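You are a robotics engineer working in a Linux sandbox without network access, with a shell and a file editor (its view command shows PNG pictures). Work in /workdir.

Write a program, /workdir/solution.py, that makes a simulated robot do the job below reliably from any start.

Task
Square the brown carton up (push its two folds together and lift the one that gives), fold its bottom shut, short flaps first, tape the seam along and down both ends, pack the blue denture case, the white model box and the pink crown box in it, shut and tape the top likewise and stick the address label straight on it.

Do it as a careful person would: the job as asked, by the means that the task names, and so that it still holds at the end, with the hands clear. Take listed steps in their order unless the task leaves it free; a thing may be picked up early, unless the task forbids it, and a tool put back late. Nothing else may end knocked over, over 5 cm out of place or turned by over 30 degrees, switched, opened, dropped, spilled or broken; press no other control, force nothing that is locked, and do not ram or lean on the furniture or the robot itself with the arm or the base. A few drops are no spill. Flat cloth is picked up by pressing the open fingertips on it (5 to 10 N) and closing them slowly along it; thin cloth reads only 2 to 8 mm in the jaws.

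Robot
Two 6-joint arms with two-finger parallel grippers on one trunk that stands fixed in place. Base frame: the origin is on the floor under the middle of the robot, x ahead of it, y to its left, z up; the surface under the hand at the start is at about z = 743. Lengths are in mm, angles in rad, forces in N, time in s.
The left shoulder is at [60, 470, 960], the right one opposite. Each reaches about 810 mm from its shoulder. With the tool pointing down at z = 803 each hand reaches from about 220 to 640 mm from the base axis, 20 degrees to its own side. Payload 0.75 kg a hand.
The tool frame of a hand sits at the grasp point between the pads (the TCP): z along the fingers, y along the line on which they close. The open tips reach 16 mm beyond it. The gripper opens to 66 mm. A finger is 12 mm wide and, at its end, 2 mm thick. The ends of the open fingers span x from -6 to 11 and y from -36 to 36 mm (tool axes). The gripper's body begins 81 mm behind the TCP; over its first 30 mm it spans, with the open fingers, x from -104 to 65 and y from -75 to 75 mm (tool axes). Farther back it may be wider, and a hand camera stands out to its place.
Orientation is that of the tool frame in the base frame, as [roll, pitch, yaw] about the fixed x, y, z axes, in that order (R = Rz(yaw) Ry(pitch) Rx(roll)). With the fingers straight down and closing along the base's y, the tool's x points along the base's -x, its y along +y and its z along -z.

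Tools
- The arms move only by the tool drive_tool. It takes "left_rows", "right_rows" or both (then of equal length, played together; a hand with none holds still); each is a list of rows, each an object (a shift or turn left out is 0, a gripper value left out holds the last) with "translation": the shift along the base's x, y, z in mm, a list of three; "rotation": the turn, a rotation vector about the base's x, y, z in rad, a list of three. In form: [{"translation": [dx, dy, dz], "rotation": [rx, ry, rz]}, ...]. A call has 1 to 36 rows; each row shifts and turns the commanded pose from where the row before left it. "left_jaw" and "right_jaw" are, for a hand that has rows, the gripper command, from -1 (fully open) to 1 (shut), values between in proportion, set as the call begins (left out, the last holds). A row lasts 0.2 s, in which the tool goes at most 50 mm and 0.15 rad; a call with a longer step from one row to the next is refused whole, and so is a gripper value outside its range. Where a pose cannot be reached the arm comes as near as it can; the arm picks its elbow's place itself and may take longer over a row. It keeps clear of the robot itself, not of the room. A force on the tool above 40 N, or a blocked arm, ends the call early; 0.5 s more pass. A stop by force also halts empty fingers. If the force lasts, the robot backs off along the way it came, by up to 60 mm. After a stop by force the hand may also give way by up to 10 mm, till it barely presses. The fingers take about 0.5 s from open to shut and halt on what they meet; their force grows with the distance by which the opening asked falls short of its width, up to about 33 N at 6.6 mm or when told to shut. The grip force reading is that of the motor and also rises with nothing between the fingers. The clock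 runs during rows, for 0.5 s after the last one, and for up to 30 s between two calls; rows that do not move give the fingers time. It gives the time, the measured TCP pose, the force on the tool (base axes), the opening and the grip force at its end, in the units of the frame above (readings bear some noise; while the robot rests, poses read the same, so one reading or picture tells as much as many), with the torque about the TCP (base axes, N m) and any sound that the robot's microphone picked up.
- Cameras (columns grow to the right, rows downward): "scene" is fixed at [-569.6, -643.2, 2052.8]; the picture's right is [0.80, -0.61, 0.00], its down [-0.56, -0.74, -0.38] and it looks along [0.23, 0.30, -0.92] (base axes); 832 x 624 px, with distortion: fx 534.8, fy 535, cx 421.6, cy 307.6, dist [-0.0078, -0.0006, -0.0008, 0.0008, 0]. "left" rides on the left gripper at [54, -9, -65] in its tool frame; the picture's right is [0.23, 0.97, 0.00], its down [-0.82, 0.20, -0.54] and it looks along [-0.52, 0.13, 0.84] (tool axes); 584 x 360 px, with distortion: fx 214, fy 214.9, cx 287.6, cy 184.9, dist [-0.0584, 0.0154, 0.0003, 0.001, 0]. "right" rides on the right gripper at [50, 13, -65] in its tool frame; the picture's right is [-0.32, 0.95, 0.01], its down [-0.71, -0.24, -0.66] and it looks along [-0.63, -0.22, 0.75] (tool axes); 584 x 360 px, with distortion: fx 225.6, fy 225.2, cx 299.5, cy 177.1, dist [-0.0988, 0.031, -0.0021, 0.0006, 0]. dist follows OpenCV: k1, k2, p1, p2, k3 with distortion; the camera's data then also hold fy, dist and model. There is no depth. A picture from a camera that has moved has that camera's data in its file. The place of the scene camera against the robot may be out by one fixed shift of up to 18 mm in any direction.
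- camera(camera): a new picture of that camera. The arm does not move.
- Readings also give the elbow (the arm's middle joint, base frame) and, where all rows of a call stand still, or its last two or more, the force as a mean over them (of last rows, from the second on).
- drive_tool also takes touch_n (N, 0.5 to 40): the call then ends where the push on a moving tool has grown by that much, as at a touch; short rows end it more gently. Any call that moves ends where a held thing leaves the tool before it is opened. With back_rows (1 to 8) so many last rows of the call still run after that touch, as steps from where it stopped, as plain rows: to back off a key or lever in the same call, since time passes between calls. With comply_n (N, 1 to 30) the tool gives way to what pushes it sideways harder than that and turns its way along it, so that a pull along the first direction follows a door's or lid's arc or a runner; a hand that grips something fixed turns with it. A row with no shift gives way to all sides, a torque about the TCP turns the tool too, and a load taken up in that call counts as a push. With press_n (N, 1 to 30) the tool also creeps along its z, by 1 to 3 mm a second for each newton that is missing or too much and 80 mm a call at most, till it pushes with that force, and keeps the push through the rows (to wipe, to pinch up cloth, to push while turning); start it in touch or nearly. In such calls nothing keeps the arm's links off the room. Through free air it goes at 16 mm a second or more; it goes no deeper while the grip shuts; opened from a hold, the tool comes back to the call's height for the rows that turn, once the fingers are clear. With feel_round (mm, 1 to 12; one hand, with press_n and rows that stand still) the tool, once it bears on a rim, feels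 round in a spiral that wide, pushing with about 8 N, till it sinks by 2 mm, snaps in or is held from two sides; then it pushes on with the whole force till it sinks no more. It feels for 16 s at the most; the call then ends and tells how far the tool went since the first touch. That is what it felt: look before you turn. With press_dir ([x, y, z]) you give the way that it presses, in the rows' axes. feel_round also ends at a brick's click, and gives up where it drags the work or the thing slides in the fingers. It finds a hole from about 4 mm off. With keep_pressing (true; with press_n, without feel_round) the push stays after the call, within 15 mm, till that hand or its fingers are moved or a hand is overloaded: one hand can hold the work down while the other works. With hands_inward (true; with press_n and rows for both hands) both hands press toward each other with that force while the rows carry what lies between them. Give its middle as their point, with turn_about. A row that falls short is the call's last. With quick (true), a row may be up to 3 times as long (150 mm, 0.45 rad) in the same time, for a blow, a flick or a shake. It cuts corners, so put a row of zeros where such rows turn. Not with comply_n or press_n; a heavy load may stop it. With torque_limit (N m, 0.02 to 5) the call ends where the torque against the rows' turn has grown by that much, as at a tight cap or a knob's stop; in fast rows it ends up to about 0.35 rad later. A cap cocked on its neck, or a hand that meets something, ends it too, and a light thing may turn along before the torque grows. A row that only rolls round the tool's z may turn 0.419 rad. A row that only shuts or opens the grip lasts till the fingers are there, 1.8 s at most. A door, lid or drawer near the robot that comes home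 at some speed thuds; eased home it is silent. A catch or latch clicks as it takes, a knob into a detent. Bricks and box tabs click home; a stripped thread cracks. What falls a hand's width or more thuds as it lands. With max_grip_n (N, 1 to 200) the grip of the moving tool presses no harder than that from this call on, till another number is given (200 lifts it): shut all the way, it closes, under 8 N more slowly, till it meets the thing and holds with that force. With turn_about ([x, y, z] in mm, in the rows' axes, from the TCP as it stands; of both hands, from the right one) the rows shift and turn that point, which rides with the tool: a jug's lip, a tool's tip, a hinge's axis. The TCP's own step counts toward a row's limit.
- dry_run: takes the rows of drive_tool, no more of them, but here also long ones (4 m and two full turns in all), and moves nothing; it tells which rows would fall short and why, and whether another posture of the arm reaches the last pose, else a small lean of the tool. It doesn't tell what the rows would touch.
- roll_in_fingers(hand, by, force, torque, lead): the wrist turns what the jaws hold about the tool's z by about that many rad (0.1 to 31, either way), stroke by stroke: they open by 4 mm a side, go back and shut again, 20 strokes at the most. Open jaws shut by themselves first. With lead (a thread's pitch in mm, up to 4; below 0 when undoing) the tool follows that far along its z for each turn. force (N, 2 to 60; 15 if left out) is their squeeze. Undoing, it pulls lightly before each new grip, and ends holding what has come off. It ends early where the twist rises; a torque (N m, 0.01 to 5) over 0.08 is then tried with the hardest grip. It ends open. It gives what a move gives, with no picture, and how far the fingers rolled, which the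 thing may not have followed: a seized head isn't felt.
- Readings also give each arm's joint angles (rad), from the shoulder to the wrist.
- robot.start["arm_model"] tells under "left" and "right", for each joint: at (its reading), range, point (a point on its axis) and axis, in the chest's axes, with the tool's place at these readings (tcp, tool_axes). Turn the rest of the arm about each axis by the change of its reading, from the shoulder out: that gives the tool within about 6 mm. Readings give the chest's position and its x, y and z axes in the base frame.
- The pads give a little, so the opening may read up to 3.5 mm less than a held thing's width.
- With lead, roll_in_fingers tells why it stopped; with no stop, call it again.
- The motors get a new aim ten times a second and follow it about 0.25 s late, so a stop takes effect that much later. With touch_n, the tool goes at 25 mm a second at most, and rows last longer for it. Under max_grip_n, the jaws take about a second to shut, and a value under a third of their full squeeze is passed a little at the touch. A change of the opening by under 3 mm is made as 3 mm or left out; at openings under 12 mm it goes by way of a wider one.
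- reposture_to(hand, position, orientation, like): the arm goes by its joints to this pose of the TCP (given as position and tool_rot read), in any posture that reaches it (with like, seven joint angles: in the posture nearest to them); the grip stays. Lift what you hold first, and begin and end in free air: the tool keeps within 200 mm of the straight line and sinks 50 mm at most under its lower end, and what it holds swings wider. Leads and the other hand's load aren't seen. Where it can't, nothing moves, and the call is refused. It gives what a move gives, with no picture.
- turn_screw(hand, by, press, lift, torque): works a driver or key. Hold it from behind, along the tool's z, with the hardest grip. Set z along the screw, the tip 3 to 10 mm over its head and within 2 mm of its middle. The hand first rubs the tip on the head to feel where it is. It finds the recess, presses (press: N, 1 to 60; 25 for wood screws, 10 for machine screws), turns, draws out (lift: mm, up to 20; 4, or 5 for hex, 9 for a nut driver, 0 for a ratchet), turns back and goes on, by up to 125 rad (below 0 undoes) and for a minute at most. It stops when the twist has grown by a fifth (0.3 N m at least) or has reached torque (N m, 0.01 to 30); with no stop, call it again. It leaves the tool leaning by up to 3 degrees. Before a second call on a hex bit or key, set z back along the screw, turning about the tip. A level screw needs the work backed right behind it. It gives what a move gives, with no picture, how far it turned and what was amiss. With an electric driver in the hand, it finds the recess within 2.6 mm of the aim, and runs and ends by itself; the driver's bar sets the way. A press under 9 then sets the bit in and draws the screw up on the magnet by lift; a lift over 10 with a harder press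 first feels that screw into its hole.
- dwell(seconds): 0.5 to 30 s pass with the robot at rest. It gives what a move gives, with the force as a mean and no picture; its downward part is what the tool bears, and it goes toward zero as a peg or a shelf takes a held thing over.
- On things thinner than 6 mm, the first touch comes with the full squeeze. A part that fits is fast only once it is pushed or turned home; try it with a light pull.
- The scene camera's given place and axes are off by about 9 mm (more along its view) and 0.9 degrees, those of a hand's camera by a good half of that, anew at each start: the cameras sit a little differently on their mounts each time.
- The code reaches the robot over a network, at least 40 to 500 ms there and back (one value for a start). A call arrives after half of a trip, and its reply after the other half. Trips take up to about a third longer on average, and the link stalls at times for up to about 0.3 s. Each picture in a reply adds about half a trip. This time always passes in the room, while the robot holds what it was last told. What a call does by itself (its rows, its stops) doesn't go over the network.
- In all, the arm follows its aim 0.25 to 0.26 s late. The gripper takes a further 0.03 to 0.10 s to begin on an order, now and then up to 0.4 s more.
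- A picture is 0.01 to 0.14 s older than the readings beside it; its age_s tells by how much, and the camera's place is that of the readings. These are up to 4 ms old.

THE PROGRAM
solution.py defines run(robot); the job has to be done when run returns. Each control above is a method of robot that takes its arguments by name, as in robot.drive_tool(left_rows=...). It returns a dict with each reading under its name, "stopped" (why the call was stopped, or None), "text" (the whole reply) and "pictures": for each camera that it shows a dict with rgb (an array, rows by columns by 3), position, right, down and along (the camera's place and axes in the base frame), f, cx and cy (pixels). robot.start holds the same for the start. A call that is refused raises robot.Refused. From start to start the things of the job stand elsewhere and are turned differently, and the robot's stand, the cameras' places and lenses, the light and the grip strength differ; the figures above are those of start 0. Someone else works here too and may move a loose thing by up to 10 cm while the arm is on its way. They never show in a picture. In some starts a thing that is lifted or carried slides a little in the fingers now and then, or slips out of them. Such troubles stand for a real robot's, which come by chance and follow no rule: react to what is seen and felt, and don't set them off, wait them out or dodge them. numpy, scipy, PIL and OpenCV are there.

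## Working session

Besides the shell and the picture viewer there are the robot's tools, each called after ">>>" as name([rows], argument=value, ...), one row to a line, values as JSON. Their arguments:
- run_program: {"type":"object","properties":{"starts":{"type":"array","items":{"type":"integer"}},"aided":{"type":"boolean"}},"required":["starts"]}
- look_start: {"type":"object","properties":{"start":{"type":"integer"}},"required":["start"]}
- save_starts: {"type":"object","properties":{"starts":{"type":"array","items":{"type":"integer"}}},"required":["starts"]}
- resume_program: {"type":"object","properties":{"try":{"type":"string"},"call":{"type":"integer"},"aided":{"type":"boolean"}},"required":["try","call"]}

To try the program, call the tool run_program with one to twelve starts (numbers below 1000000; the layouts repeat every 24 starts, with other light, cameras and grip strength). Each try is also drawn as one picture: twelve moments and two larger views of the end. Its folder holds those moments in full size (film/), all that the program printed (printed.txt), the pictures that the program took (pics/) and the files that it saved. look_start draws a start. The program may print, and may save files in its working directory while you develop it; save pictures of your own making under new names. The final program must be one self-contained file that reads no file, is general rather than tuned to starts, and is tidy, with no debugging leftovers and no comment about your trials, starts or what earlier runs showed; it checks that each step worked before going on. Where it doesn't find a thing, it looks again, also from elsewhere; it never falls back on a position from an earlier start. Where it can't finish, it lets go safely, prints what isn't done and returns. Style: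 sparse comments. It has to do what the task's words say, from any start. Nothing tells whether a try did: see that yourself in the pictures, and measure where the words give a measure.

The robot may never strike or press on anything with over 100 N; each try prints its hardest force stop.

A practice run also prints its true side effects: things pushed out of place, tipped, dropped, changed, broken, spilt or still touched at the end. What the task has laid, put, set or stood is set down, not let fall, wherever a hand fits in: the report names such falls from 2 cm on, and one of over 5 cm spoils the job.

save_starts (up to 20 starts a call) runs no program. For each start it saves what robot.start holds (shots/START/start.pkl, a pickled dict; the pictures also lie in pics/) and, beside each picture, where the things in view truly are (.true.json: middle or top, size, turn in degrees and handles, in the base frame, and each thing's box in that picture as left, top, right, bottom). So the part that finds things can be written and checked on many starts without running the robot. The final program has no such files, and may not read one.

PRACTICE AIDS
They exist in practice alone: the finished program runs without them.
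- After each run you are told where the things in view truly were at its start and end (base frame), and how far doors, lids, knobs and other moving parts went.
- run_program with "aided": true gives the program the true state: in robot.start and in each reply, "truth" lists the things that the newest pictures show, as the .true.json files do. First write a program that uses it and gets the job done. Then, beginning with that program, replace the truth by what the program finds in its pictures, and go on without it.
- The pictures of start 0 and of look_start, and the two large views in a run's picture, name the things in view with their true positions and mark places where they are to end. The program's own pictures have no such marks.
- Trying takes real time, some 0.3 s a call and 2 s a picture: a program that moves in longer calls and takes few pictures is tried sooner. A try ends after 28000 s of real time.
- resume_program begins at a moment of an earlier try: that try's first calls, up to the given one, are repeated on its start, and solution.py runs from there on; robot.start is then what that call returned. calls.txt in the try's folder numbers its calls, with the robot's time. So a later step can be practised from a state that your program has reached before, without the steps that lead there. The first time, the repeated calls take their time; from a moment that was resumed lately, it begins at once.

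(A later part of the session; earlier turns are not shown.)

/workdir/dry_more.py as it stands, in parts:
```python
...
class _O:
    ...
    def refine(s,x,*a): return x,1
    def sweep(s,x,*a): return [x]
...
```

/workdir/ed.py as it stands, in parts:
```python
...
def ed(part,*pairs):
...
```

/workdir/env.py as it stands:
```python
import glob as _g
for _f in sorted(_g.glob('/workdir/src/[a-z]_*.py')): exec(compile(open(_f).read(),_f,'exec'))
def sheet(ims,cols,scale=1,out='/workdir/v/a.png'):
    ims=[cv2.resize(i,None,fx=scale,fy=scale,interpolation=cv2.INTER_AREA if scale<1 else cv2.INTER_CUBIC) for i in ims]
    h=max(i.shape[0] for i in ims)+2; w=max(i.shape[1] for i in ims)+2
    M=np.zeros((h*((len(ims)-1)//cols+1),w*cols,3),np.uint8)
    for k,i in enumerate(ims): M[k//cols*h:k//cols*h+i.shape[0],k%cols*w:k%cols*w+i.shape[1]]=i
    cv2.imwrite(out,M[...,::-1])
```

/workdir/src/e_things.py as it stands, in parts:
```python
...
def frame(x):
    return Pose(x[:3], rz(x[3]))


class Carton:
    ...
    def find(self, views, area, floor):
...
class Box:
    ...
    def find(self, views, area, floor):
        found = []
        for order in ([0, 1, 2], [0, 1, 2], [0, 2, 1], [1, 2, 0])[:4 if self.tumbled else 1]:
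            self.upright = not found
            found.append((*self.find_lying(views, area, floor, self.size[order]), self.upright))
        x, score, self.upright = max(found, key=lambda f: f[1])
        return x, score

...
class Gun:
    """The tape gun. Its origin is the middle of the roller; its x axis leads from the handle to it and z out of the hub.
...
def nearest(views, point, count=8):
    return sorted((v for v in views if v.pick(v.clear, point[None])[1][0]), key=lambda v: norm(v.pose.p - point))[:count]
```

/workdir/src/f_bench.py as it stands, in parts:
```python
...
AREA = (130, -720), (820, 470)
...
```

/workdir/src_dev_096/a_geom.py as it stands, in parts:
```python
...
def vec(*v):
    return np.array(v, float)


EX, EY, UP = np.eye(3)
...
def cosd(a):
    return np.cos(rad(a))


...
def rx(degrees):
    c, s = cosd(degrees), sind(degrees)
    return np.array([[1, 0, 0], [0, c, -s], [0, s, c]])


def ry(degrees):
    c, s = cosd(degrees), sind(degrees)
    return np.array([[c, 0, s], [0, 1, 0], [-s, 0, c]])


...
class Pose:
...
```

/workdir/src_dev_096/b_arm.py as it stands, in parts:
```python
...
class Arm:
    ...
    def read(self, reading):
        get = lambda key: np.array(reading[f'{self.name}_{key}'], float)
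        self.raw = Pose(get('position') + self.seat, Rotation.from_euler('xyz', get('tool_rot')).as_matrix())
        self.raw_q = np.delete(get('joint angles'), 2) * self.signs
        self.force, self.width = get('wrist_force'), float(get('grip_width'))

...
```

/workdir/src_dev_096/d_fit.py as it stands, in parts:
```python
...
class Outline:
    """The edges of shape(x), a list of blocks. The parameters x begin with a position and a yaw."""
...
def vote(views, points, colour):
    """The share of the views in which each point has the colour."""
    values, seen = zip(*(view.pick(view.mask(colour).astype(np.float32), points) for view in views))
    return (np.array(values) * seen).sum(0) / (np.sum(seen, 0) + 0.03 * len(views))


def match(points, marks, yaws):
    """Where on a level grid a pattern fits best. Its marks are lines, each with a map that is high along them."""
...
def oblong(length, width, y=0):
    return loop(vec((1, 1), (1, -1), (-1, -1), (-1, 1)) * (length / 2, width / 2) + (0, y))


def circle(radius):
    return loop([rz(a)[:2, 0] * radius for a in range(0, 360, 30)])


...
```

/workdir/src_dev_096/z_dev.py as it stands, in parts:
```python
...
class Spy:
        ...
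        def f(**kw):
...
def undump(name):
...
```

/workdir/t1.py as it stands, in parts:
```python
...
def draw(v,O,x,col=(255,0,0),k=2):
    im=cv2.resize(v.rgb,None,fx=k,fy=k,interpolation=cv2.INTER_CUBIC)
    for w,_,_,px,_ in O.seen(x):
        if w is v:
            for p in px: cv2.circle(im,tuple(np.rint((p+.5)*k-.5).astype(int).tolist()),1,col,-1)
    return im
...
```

```bash
cd /workdir && export OMP_NUM_THREADS=1 && cp -r src src_dev_103 && python3 - <<'E'
from ed import ed
ed('e',"""    x, tumbled = None, False

    def pose(self, x):
        return frame(x) @ Pose(R=rx(x[4]) @ ry(x[5])) @ Pose(-self.hub)
""","""    rests = (29, 0, 0), (26, 180, 0), (55, -90, -21), (58, 90, -7)  # height, roll and pitch: flat or on edge
    x, tumbled = None, False

    def pose(self, x):
        return frame(x) @ Pose(R=ry(x[5]) @ rx(x[4])) @ Pose(-self.hub)
""",
("        red, brown, handle = vote(views, points, 'red')","            found.append((x, min(score, share)))\n        return max(found, key=lambda f: f[1])\n\n\nclass Held"),
"""        red, handle = vote(views, points, 'red'), vote(views, points - 18 * UP, 'red')
        for height, roll, pitch in self.rests[:4 if self.tumbled else 1]:
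            bare, brown = slice(9, 11) if roll else slice(12), vote(views, points + 46 * UP * bool(pitch), 'brown')
            marks = [(oblong(40, 24), brown)] if pitch else [(circle(28)[bare], red), (circle(47)[bare], brown)]
            pose, score = match(points, marks + [(circle(66), 1 - red), ([[(x, -24 * cosd(roll)) for x in (-180, -80)]], handle)],
                                range(0, 360, 4))
            x = vec(*pose.p[:2], floor + height, pose.yaw, roll, pitch)
            outline = Outline(self.blocks, x, nearest(views, pose.p))
            x = outline.sweep(x, 16 if pitch else 8, range(-12, 13, 2))[0]
            x, share = outline.refine(x, (5, 5, 2, 4) + (4, 4) * self.tumbled)
""")
E
sed -n '/^class Gun/,/^class Held/p' src/e_things.py | tail -22
cat > t26.py <<'E'
exec(open('t1.py').read())
import sys
cases=[('103_start260',(973,976)),('103_start266',(503,506)),('103_start266',(500,503)),('103_start266',(476,479,482,485,488,491,494,497)),('103_start266',(1043,1046)),('103_start266',(1076,1079)),('103_start266',(1181,1184)),('103_start266',(1214,1217)),('103_start265',(459,462)),('099_start250',(498,501)),('103_start260',(426,429))]
ims=[]
for d,ns in cases:
    views=[]
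    for n in ns:
        job,v,_=undump(f'runs/{d}/v{n}.pkl'); views+=v
    g=job.gun; g.tumbled=True; area=AREA if len(ns)>3 else (g.x-150,g.x+150); out=[]
    t=time.time()
    for r in Gun.rests:
        g.rests=(r,); out.append(g.find(views,area,job.floor))
    x,s=max(out,key=lambda f:f[1]); print(d,ns[0],[round(f[1],2) for f in out],(x-vec(0,0,job.floor,0,0,0)).round(),'%.1fs'%(time.time()-t))
    ims.append(draw(views[-1],Outline(g.blocks,x,views),x,(0,0,255),1))
sheet(ims[:9],3)
E
python3 t26.py
```

```text
        return Pose(self.pose(x) @ self.handle, rz(x[3])) @ Pose(-self.handle)

    def blocks(self, x):
        return [self.pose(x) @ part for part in self.parts]

    def find(self, views, area, floor):
        points, found = grid(*area, 4, floor + 54), []
        red, handle = vote(views, points, 'red'), vote(views, points - 18 * UP, 'red')
        for height, roll, pitch in self.rests[:4 if self.tumbled else 1]:
            bare, brown = slice(9, 11) if roll else slice(12), vote(views, points + 46 * UP * bool(pitch), 'brown')
            marks = [(oblong(40, 24), brown)] if pitch else [(circle(28)[bare], red), (circle(47)[bare], brown)]
            pose, score = match(points, marks + [(circle(66), 1 - red), ([[(x, -24 * cosd(roll)) for x in (-180, -80)]], handle)],
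                                range(0, 360, 4))
            x = vec(*pose.p[:2], floor + height, pose.yaw, roll, pitch)
            outline = Outline(self.blocks, x, nearest(views, pose.p))
            x = outline.sweep(x, 16 if pitch else 8, range(-12, 13, 2))[0]
            x, share = outline.refine(x, (5, 5, 2, 4) + (4, 4) * self.tumbled)
            found.append((x, min(score, share)))
        return max(found, key=lambda f: f[1])


class HeldGun(Gun):
103_start260 973 [np.float64(0.43), np.float64(0.23), np.float64(0.31), np.float64(0.33)] [ 508. -461.   30.   16.    1.   -1.] 2.2s
103_start266 503 [np.float64(0.31), np.float64(0.17), np.float64(0.55), np.float64(0.41)] [ 491. -351.   57.    1.  -92.  -21.] 2.2s
103_start266 500 [np.float64(0.34), np.float64(0.15), np.float64(0.53), np.float64(0.52)] [ 491. -351.   56.    2.  -93.  -22.] 2.2s
103_start266 476 [np.float64(0.34), np.float64(0.21), np.float64(0.63), np.float64(0.51)] [ 481. -351.   54.    1.  -92.  -23.] 6.8s
103_start266 1043 [np.float64(0.19), np.float64(0.33), np.float64(0.58), np.float64(0.54)] [ 486. -245.   55.   12.  -93.  -18.] 2.3s
103_start266 1076 [np.float64(0.28), np.float64(0.23), np.float64(0.5), np.float64(0.46)] [ 491. -240.   55.   15.  -91.  -21.] 2.3s
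103_start266 1181 [np.float64(0.36), np.float64(0.2), np.float64(0.48), np.float64(0.43)] [ 561. -152.   55.   22.  -93.  -20.] 2.2s
103_start266 1214 [np.float64(0.34), np.float64(0.19), np.float64(0.51), np.float64(0.4)] [ 555. -153.   53.   22.  -92.  -20.] 2.3s
103_start265 459 [np.float64(0.19), np.float64(0.65), np.float64(0.22), np.float64(0.14)] [ 595. -284.   28.  -62.  179.   -3.] 2.4s
099_start250 498 [np.float64(0.21), np.float32(0.7), np.float64(0.2), np.float64(0.22)] [ 468. -242.   29.    9.  177.   -3.] 2.4s
103_start260 426 [np.float64(0.64), np.float64(0.31), np.float64(0.27), np.float64(0.23)] [ 568. -419.   26.   18.   -2.    1.] 2.4s
```

View /workdir/v/a.png

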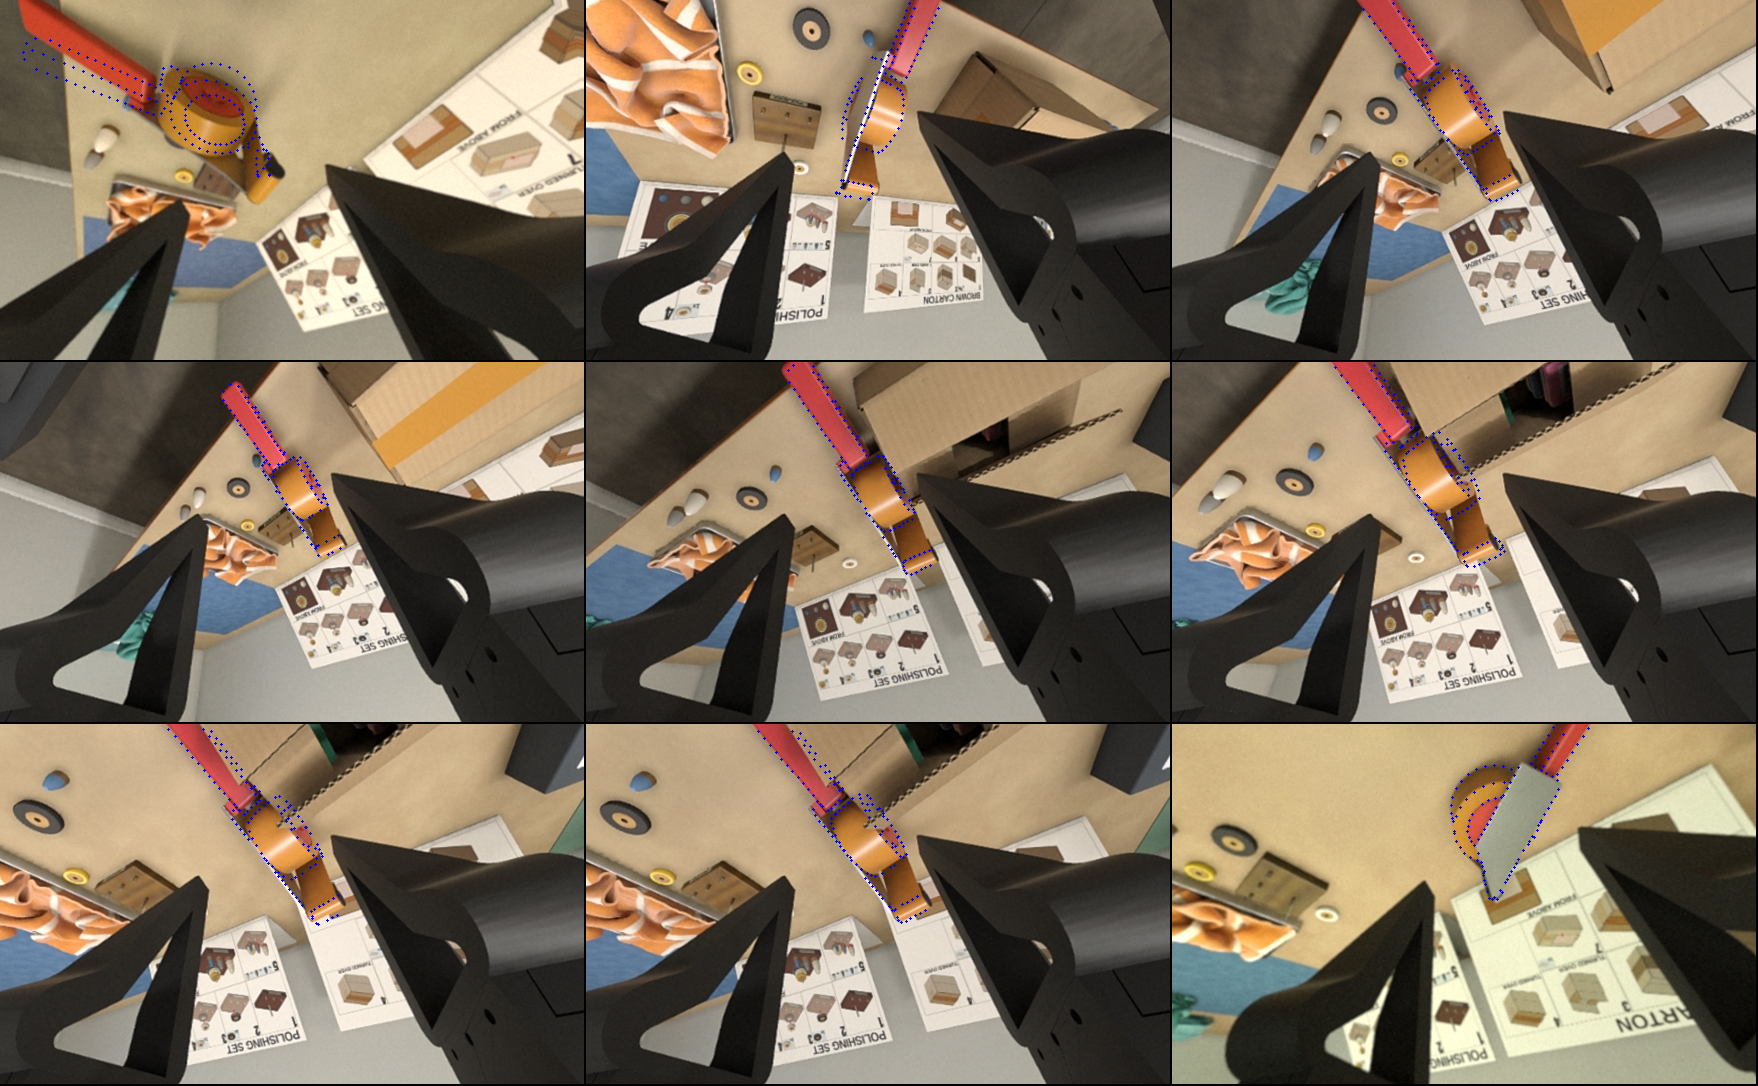

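```bash
cd /workdir && export OMP_NUM_THREADS=1 && cat > t27.py <<'E'
exec(open('t1.py').read())
views=[]
for n in (970,973,976):
    try: job,v,_=undump(f'runs/103_start260/v{n}.pkl'); views+=v
    except FileNotFoundError: print('no',n)
g=job.gun; g.tumbled=True; area=(g.x-150,g.x+150); print(g.x,job.floor)
m0=match
def match(*a):
    r=m0(*a); print('match',r[0].p.round(),r[0].yaw,r[1]); return r
g.rests=Gun.rests[2:3]; x,s=g.find(views,area,job.floor); print(x,s)
O=Outline(g.blocks,x,views)
x2,s2=O.refine(O.sweep(vec(495,-458,job.floor+55,17,-90,-21),16,range(-12,13,2))[0],(5,5,2,4,4,4)); print(x2,s2)
sheet([draw(v,O,k,(0,0,255),1) for k in (x,x2) for v in views],len(views))
E
python3 t27.py
```

```text
no 970
[ 570.4 -415.3  767.1   19.     0.     0. ] 739.3400894016937
match [ 604. -465.  793.] -12.000000000000032 0.72468203
[ 620.1 -448.1  795.4   -3.4  -89.4  -22. ] 0.31151832460732987
[ 494.7 -458.3  791.9   18.1  -90.9  -22.9] 0.6770025839793282
```

View /workdir/v/a.png

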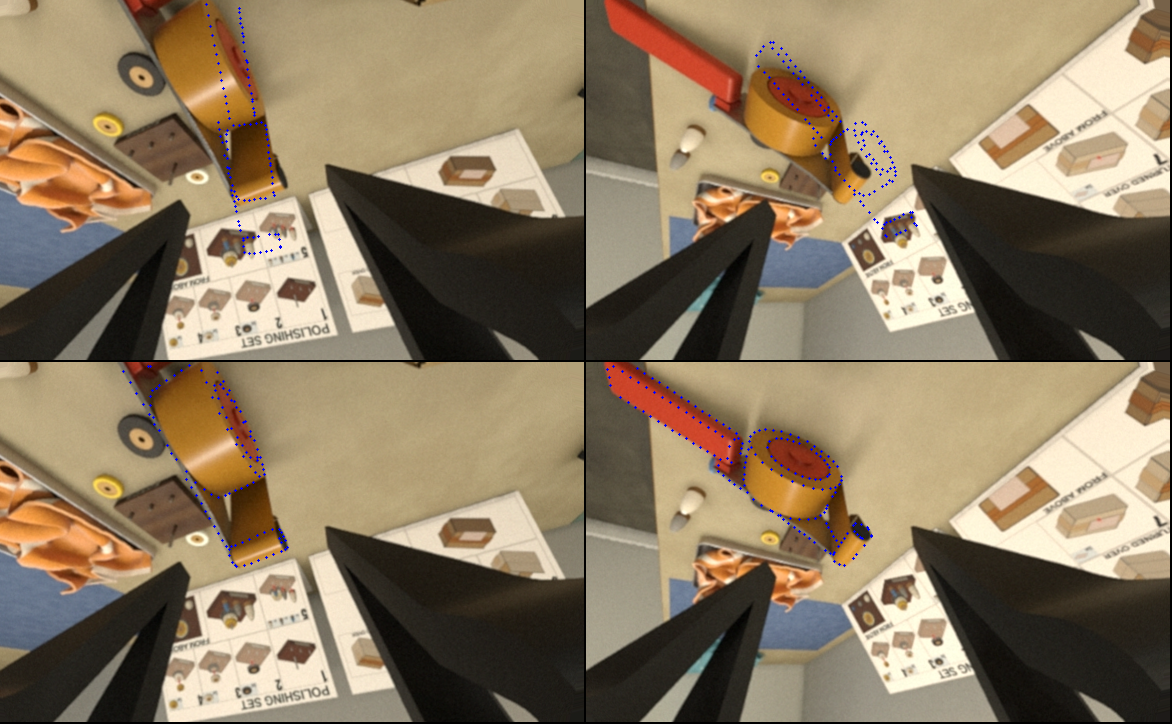

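```bash
cd /workdir && ls && wc -l src/*.py && cat ALL && cat mk.sh go.sh
```

```text
ALL
__pycache__
an1.py
an2.py
an3.py
data
dry.py
dry2.sh
dry_more.py
e1.py
ed.py
env.py
exp
final_090.py
final_094.py
final_095.py
final_096.py
fixj.py
go.sh
join.py
last.sh
lay.py
lg.sh
map1.py
mc.py
mc2.sh
mk.sh
mont.py
old
ortho.py
osv.py
pics
plot.py
prep.py
prep2.py
rb.py
reach1.py
reg.py
runs
sat.py
sh.py
shots
solution.py
src
src_dev_089
src_dev_094
src_dev_096
src_dev_103
start0
sv.py
t1.py
t10.py
t11.py
t12.py
t13.py
t14.py
t15.py
t16.py
t17.py
t18.py
t19.py
t2.py
t20.py
t21.py
t22.py
t23.py
t24.py
t25.py
t26.py
t27.py
t5.py
t6.py
t7.py
t8.py
t9.py
tr.sh
upg.py
v
vs.py
walls.py
wm.py
   218 src/a_geom.py
   379 src/b_arm.py
    99 src/base0.py
   178 src/c_view.py
   130 src/d_fit.py
   219 src/e_things.py
   207 src/f_bench.py
   122 src/g_turn.py
   146 src/h_square.py
   119 src/i_fold.py
   309 src/j_tape.py
   251 src/k_pack.py
   103 src/l_label.py
    84 src/y_job.py
   107 src/z_dev.py
  2671 total
survey clear_space square stand_on_top keep_in_reach fold_flaps tape lay_on_side stand_upright pack keep_in_reach fold_flaps tape stick_label
#!/bin/sh
# mk.sh [exp]: builds solution.py from src/[a-y]_*.py (final: trace lines stripped; else + dev harness and an experiment)
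cd /workdir
if [ -n "$1" ]; then cat src/[a-y]_*.py src/z_dev.py exp/$1.py > solution.py
else python3 - <<'P'
import glob,re
s='\n\n\n'.join(open(f).read().strip('\n') for f in sorted(glob.glob('src/[a-y]_*.py')))+'\n'
open('solution.py','w').write(re.sub(r'(?m)^ *trace\(.*\n','',s))
P
fi
python3 -m py_compile solution.py
#!/bin/sh
# go.sh 'steps' [state] : builds a dev solution
cd /workdir; ( [ -f exp/more.py ] && cat exp/more.py; echo "def run(robot): dev(robot,'''$1''','$2')" ) > exp/r.py; ./mk.sh r
```

```bash
cd /workdir && cat src/j_tape.py
```

```text
# ---------------------------------------------------------------- taping

def gun_arc(gun, angle, tilt, slip=-3, sunk=-4):
    """The hand that holds the lying gun up by its handle while its nose stays on the table."""
    drawn = np.clip(norm((gun.p - SHOULDER * (1, -1, 1))[:2]) - 560, 0, 140) * min(angle / 36, 1)
    return gun @ Pose(vec(10 - drawn, 36, -28) + ry(angle) @ vec(slip - 246, 0, 28 + sunk), pointing(tilt)).ahead(-13)


def gun_pose(rim, x, z, nose):
    """The gun with its roller at x and z in the plane of the seam, its nose swung from down toward the right end."""
    return rim @ Pose((x, 0, z), ry(90 - nose) @ rx(-90))


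def tent_pose(rim, z):
    tilt = np.interp(norm((rim @ (-72, 0, 0) - SHOULDER)[:2]), (630, 720), (36, 54))
    return rim @ tip_at((-72, 0, z + 2), inward(-1, tilt), 8)


def rest_pose(rim, z=0):
    return rim @ tip_at((-15, -57, z + 2), inward(-1, 55, 55), 8)


def tape_votes(view, rim, along):
    """Positive where the seam looks warmer in colour than the card beside it, zero where it is out of sight."""
    down = np.maximum(abs(along) - 104, 0)
    path = np.column_stack([np.clip(along, -104, 104), 0 * along, -down])
    normals = np.where(down[:, None] > 0, np.sign(along)[:, None] * EX, UP) @ rim.R.T
    facing = np.maximum((unit(view.pose.p - rim @ path) * normals).sum(1), 0)
    tone, seen = view.pick(view.tone, rim @ (path + vec(-12, -6, 6, 12, -44, -36, 36, 44)[:, None, None] * EY))
    warmth = np.ma.array(tone[..., 1:].sum(-1), mask=~seen)
    return seen[:4].all(0) * facing ** 2 * (warmth[:4].mean(0) - warmth[4:].mean(0) - 0.2).filled(0)


SHOWN = 60, 85, -20
DRIFT = 5  # pressing on an end wall swings the gun sideways in the fingers
ASIDE = 0, 10, -10, 19, -19
RUNNING = 'rip, rip'
STROKES = {-1: ((-120, -44, -2), (-138, 20, -25), (30, 10, -30), SHOWN),
           1: ((22, 10, -30), SHOWN, (128, 10, -86), (114, -26, -88), (225, -20, -74))}


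class Taping(Bench):
    def taping_ways(self, rim, x=HeldGun.x, stops=STROKES[-1] + STROKES[1][2:]):
        grip = HeldGun.grip(x)
        return [{self.left: [tent_pose(rim, 60), tent_pose(rim, 0)], self.right: [gun_pose(rim, *stop) @ grip for stop in stops]},
                {self.left: [rest_pose(rim, 60), rest_pose(rim)]}]

    def gun_room(self, rim):
        """How far the hand that takes the gun stays from the carton."""
        hand = gun_arc(self.gun.level(self.gun.x), 0, 5)
        return clearance(carried(hand, PALM), [Block(rim.raised(-50), (LENGTH + 8, WIDTH + 8, 200))])

    def carry_gun(self, play=0):
        grips = [self.held.grip(changed(self.held.x, 3, self.held.x[3] + d)) for d in {-play, 0, play}]
        self.right.load = np.vstack([carried(grip.inv(), self.held.bulk) for grip in grips])

    def take_gun(self):
        """Stands the gun on its nose and lifts it by the end of its handle."""
        right, gun = self.right, self.gun
        trace('gun room', round(self.gun_room(self.carton.rim)))
        self.held = HeldGun(right)
        if gun.name not in self.things:
            self.search(gun)

        def plan(tilts):
            place, roll = gun.level(gun.x), Pose(R=rz(180 * (gun.x[4] > 90)))
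            arc = [gun_arc(place, a, np.interp(a, (0, 40, 90), tilts)) @ roll for a in range(0, 91, 10)]
            return [arc[0].raised(110), arc[0].raised(45)] + arc + [arc[-1].raised(60)]

        tilts, _ = choose(((5, 15, 49), (5, 10, 25), (0, 0, 0), (-5, -15, -35), (25, 35, 55)), lambda t: right.plan(plan(t))[0], 0)
        self.reach({right: plan(tilts)}, 46)
        for above in (45, 26):
            self.move({right: plan(tilts)[2].raised(above)})
            self.confirm(gun, right)
        way = plan(tilts)
        for pose in (way[2].raised(26), way[2]):
            self.move({right: pose}, 10)
            self.settle(right)
        self.jaws({right: 0}, 4, max_grip_n=200)
        if not 15 < right.width < 30:
            self.jaws({right: 50})
            raise Failed('the fingers have missed the tape gun')
        del self.things[gun.name]
        right.least_width, gun.tumbled = 15, True
        for right.weight, part in ((3, way[3:7]), (0, way[7:-1]), (4.5, way[-1:])):
            self.move({right: part}, 18, hold=1)
        self.carry_gun(12 + abs(49 - tilts[-1] * cosd(gun.x[4])))
        self.station(self.left, y=350)

    def present_gun(self):
        """Holds the gun upright over the carton, or as near to it as the arm reaches. Returns the rim moved under it."""
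        right, rim, grip = self.right, self.carton.rim, self.held.grip(self.held.x)
        shown = lambda place: gun_pose(place, *SHOWN) @ grip
        place, _ = choose((rim @ Pose((d, -d, 0)) for d in range(0, 121, 15)), lambda place: right.plan([shown(place)])[0])
        if norm(shown(place).p - right.goal.p) < 260 and shown(place).angle_to(right.goal) < 0.9:
            self.guide(place, [SHOWN], step=25)
        else:
            self.go(right, right.plan([shown(place)] + self.taping_ways(rim)[0][right])[1][0])
        return place

    def swing_gun(self, least, most):
        """Tilts the hand until the gun's weight has swung it into that range against the friction of the fingers."""
        right, friction, way, inset = self.right, 17, 0, min((most - least) / 2, 6)
        self.measure_gun()
        for _ in range(6):
            if least <= self.held.x[3] <= most:
                break
            short = np.clip(self.held.x[3], least + inset, most - inset) - self.held.x[3]
            friction, way = friction + np.clip(short * way, -4, 8), np.sign(short)
            pivot = Pose(right.goal.ahead(-120 if way > 0 else -HAND).p, self.carton.rim.R)
            tilted = pivot @ Pose(R=rx(short + friction * way)) @ pivot.inv() @ right.goal
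            self.move({right: tilted.raised(30 * (way < 0))}, spin=0.06, hold=3)
            self.measure_gun()

    def swing_range(self, end):
        """The arm reaches further with more swing, but the fingers hold the gun more firmly with less."""
        reach = lambda swing: self.right.plan(
            self.taping_ways(self.carton.rim, changed(HeldGun.x, 3, swing), STROKES[end])[0][self.right])[0]
        least, _ = choose(range(119 - 7 * end, 147, 2), reach, 5)
        trace('range', end, least, round(_))
        return least, max(least + 7, 138)

    def lay_gun(self):
        """Sets the gun down on its nose, too slanted to stand, and lowers its handle."""
        right, place, (slip, _, sunk, swing) = self.right, self.gun.pose(self.gun_home), self.held.x[:4]

        def lowering(steeper, last):
            tilts = last, swing + steeper - 62, swing + steeper - 70
            arc = [gun_arc(place, a, np.interp(a, (0, 60, 70), tilts), slip, sunk) for a in range(70, -1, -5)]
            return [Pose(arc[0].p + place.R @ vec(-60, 0, 65), place.R @ pointing(swing - 86)), arc[0].raised(55)] + arc

        def suits(way):
            margin, track = right.plan(way[1:], self.around(), 46)
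            return min(margin, 100 * (1.9 - abs(track[0][3])), right.plan(way[:1])[0] + 5)

        right.load = NO_LOAD
        way, _ = choose((lowering(steeper, last) for steeper in (0, 8, 16) for last in (40, 50, 30, 58, 20, 10, 0)), suits, 15)
        trace('lay', round(_), [round(deg(np.arccos(-p.R[2, 2]))) for p in (way[0], way[2], way[-1])])
        self.carry_gun(12)
        self.go(right, min(right.ik(way[0]), key=lambda q: abs(q[3])))
        self.carry_gun()
        self.reach({right: way[1:]})
        self.settle(right, within=3)
        for right.weight, part, step in ((3, way[2:3], 8), (1, way[3:7], 14), (1, way[7:], 18)):
            if norm(right.lag) > 22:
                raise Failed('the tape gun does not lie down')
            self.move({right: part}, step, hold=1)
        right.unload()
        self.jaws({right: 46})
        self.lift(50, right)
        self.put(self.gun, self.gun_home)
        self.gun.tumbled = False

    def measure_gun(self):
        """Shows the gun to the left hand's camera."""
        place, views = self.present_gun(), []
        for attempt in range(3):
            views += self.look(place @ (40, 0, 135), [self.left], 370, attempt, (24, 16, 34))
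            if attempt:
                x, share = self.held.find(views)
                trace('held', x.round(), round(share, 2), true_grip(self))
                if share > SURE:
                    self.held.x = x
                    self.carry_gun()
                    self.present_gun()
                    return
        raise Failed('the tape gun is not to be seen in the hand')

    def guide(self, rim, stops, push=(0, 0), step=8, pry=None, hold=0):
        """Takes the roller through the stops. Returns what was heard."""
        if pry is not None:
            self.held.x[4] = pry
        grip, self.heard = self.held.grip(self.held.x), ''
        way = filled([self.right.goal @ grip.inv()] + [gun_pose(rim, *stop) for stop in stops], 500, 0.08)
        self.move({self.right: [gun @ grip for gun in way[1:]]}, step, hold=hold,
                  pushes={self.right: rim.R @ vec(push[0], 0, push[1])})
        return self.heard

    def stroke(self, rim, start, *stops):
        """Rolls along the top, and again to either side until tape is heard to come off all the way. Returns that line."""
        right, taken = self.right, None
        for y, force in zip(ASIDE, (8, 9, 10, 12, 12)):
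            line = rim @ Pose(EY * y)
            self.guide(line, [changed(start, 1, 26)], step=14)
            self.settle(right, within=2)
            heard = self.guide(line, [start], (0, -force), 6, hold=4)
            if right.lag[2] > 8 and start[0] < 0:  # the roller has gone over the edge
                rim = rim @ Pose(8 * EX)
            elif 'rip' in heard:
                taken = line
                if self.guide(line, stops, (1, -force - 1), 6).endswith(RUNNING):
                    break
            trace('stroke again')
            self.move({right: right.goal.raised(25)}, 10, pushes={right: NONE})
        return taken

    def climb(self, rim):
        """Rolls up the left end in the same way, and lifts the roller over the edge. Returns the line that it kept to."""
        for y in ASIDE:
            line = rim @ Pose(EY * y)
            self.guide(line, [(-132, -43, -6)], pry=min(self.held.x[4], 1))
            self.settle(self.right, within=2)
            if 'rip' in self.guide(line, [(-114, -43, -5)], (5, 0), 6, 9.5, 4):
                line = line @ Pose(EY * DRIFT * 1.6)
                if self.guide(line, [(-114, -5, -14)], (5, 0), 5, 11, 1).endswith(RUNNING):
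                    break
            trace('climb again')
        else:
            line = rim
        self.guide(line, [(-124, 0, -16), (-114, 24, -16)], step=12, pry=1)
        return line

    def hold_flaps(self):
        left, rim = self.left, self.carton.rim
        self.reach({left: [tent_pose(rim, 75).ahead(-30), tent_pose(rim, 0)]}, OPEN)
        self.move({left: tent_pose(rim, 55)})
        self.settle(left)
        self.move({left: tent_pose(rim, 18)}, 6, pushes={left: -8 * UP})
        self.move({left: tent_pose(rim, 0)}, 6, pushes={left: -14 * UP}, gaps={left: 36}, hold=2)

    def hold_edge(self):
        left, rim = self.left, self.carton.rim
        self.reach({left: [rest_pose(rim, 30).ahead(-40), rest_pose(rim)]}, 14)
        self.move({left: rest_pose(rim, 16)})
        self.settle(left, within=2)
        self.move({left: rest_pose(rim)}, 5, pushes={left: -14 * UP}, hold=1)

    def let_go(self):
        self.move({self.left: [self.left.goal.raised(25), self.left.goal.raised(50).ahead(-50)]}, 12, pushes={self.left: NONE})

    def tape_right(self):
        """Tapes from the middle of the seam over the right end and down."""
        rim = self.carton.rim
        beside = lambda x, z: [(x, z, max(self.floor + 58 - rim.p[2] - z, 0) / 4.1 - 82)]  # keeps the hand above low things
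        self.hold_flaps()
        if line := self.stroke(rim, (22, 12, -30), (50, 12, -18), (114, 12, -18)):
            self.guide(line, [(132, 16, -35), (132, 6, -82)], step=14, pry=-3)
            line = line @ Pose(-EY * DRIFT)
            for z in (-24, -42, -60):
                self.guide(line, beside(128, z))
                self.settle(self.right, within=2)
                self.guide(line, beside(114, z), (-5, 0), 6, -6, 3)
                trace('wall', z, round(self.right.lag @ rim.R[:, 0]), self.heard)
                if self.right.lag @ rim.R[:, 0] < 3 or z == -60:
                    break
                self.guide(line, beside(128, z), pry=-3)
            self.guide(line, beside(114, max(z - 34, -76, self.floor + 38 - rim.p[2])), (-6, 0), 4, hold=1)
            self.guide(rim, [(150, -45, -76), (225, -35, -68), (215, 70, -30)], step=14)
        self.let_go()

    def tape_left(self):
        """Tapes up the left end and along the seam."""
        rim = self.carton.rim
        self.hold_edge()
        self.guide(rim, [(-100, 50, -28), (-138, 20, -25), (-138, -10, -15)], step=25)
        self.stroke(self.climb(rim @ Pose(EY * DRIFT)), (-83, 12, -16), (56, 12, -16))
        self.guide(rim, [(60, 60, -30), (180, 70, -30)], step=20)
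        self.let_go()

    def bare_spots(self):
        """The places along the seam and down the ends, from the middle, that show no tape."""
        self.carton.taped = True
        self.put(self.carton, changed(self.carton.x, range(5, 9), 90))
        views, rim = self.locate_carton(), self.carton.rim
        along = np.array([s for s in range(-144, 145, 4) if not 96 < abs(s) < 112])
        for attempt, away in ((2, 300), (0, 370), (1, 370)):
            for arm in self.free_arms():
                views += self.look(rim @ (-104 * arm.side, 0, -25), [arm], away, attempt, (40, 48, 32))
            votes = sum(tape_votes(view, rim, along) for view in views)
            if votes.all() or len(self.right.load):
                break
            trace('unseen', along[votes == 0])
        self.carton.taped = (votes[abs(along) < 100] > 0).mean() > 0.28
        return along[votes <= 0]

    def tape_ends(self, ends):
        if not len(self.right.load):
            self.take_gun()
        for end in ends:
            self.swing_gun(*self.swing_range(end))
            self.locate_carton()
            (self.tape_right if end > 0 else self.tape_left)()
            if not self.carton.taped:
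                self.bare_spots()
            if not self.carton.taped:
                raise Failed('the tape does not take')

    def put_gun_away(self):
        for step in 3 * [lambda: self.swing_gun(130, 158), self.lay_gun]:
            if len(self.right.load):
                self.attempt(step)

    def tape(self):
        ends = [1, -1]
        for attempt in range(7):
            if self.attempt(lambda: self.tape_ends(ends)) or attempt % 2 and len(self.right.load):
                self.put_gun_away()
            if not len(self.right.load):
                self.attempt(lambda: self.search(self.gun))
                bare = self.bare_spots()
                trace('bare', bare)
                if not (ends := [end for end in (1, -1) if (end * (bare - 30) > 0).any()]):
                    break
        else:
            raise Failed('the tape does not cover the seam')
        astray = norm(wrap(self.gun.x - self.gun_home, 360)) > 30
        if self.gun.tumbled and astray and self.attempt(self.take_gun):
            self.put_gun_away()
```

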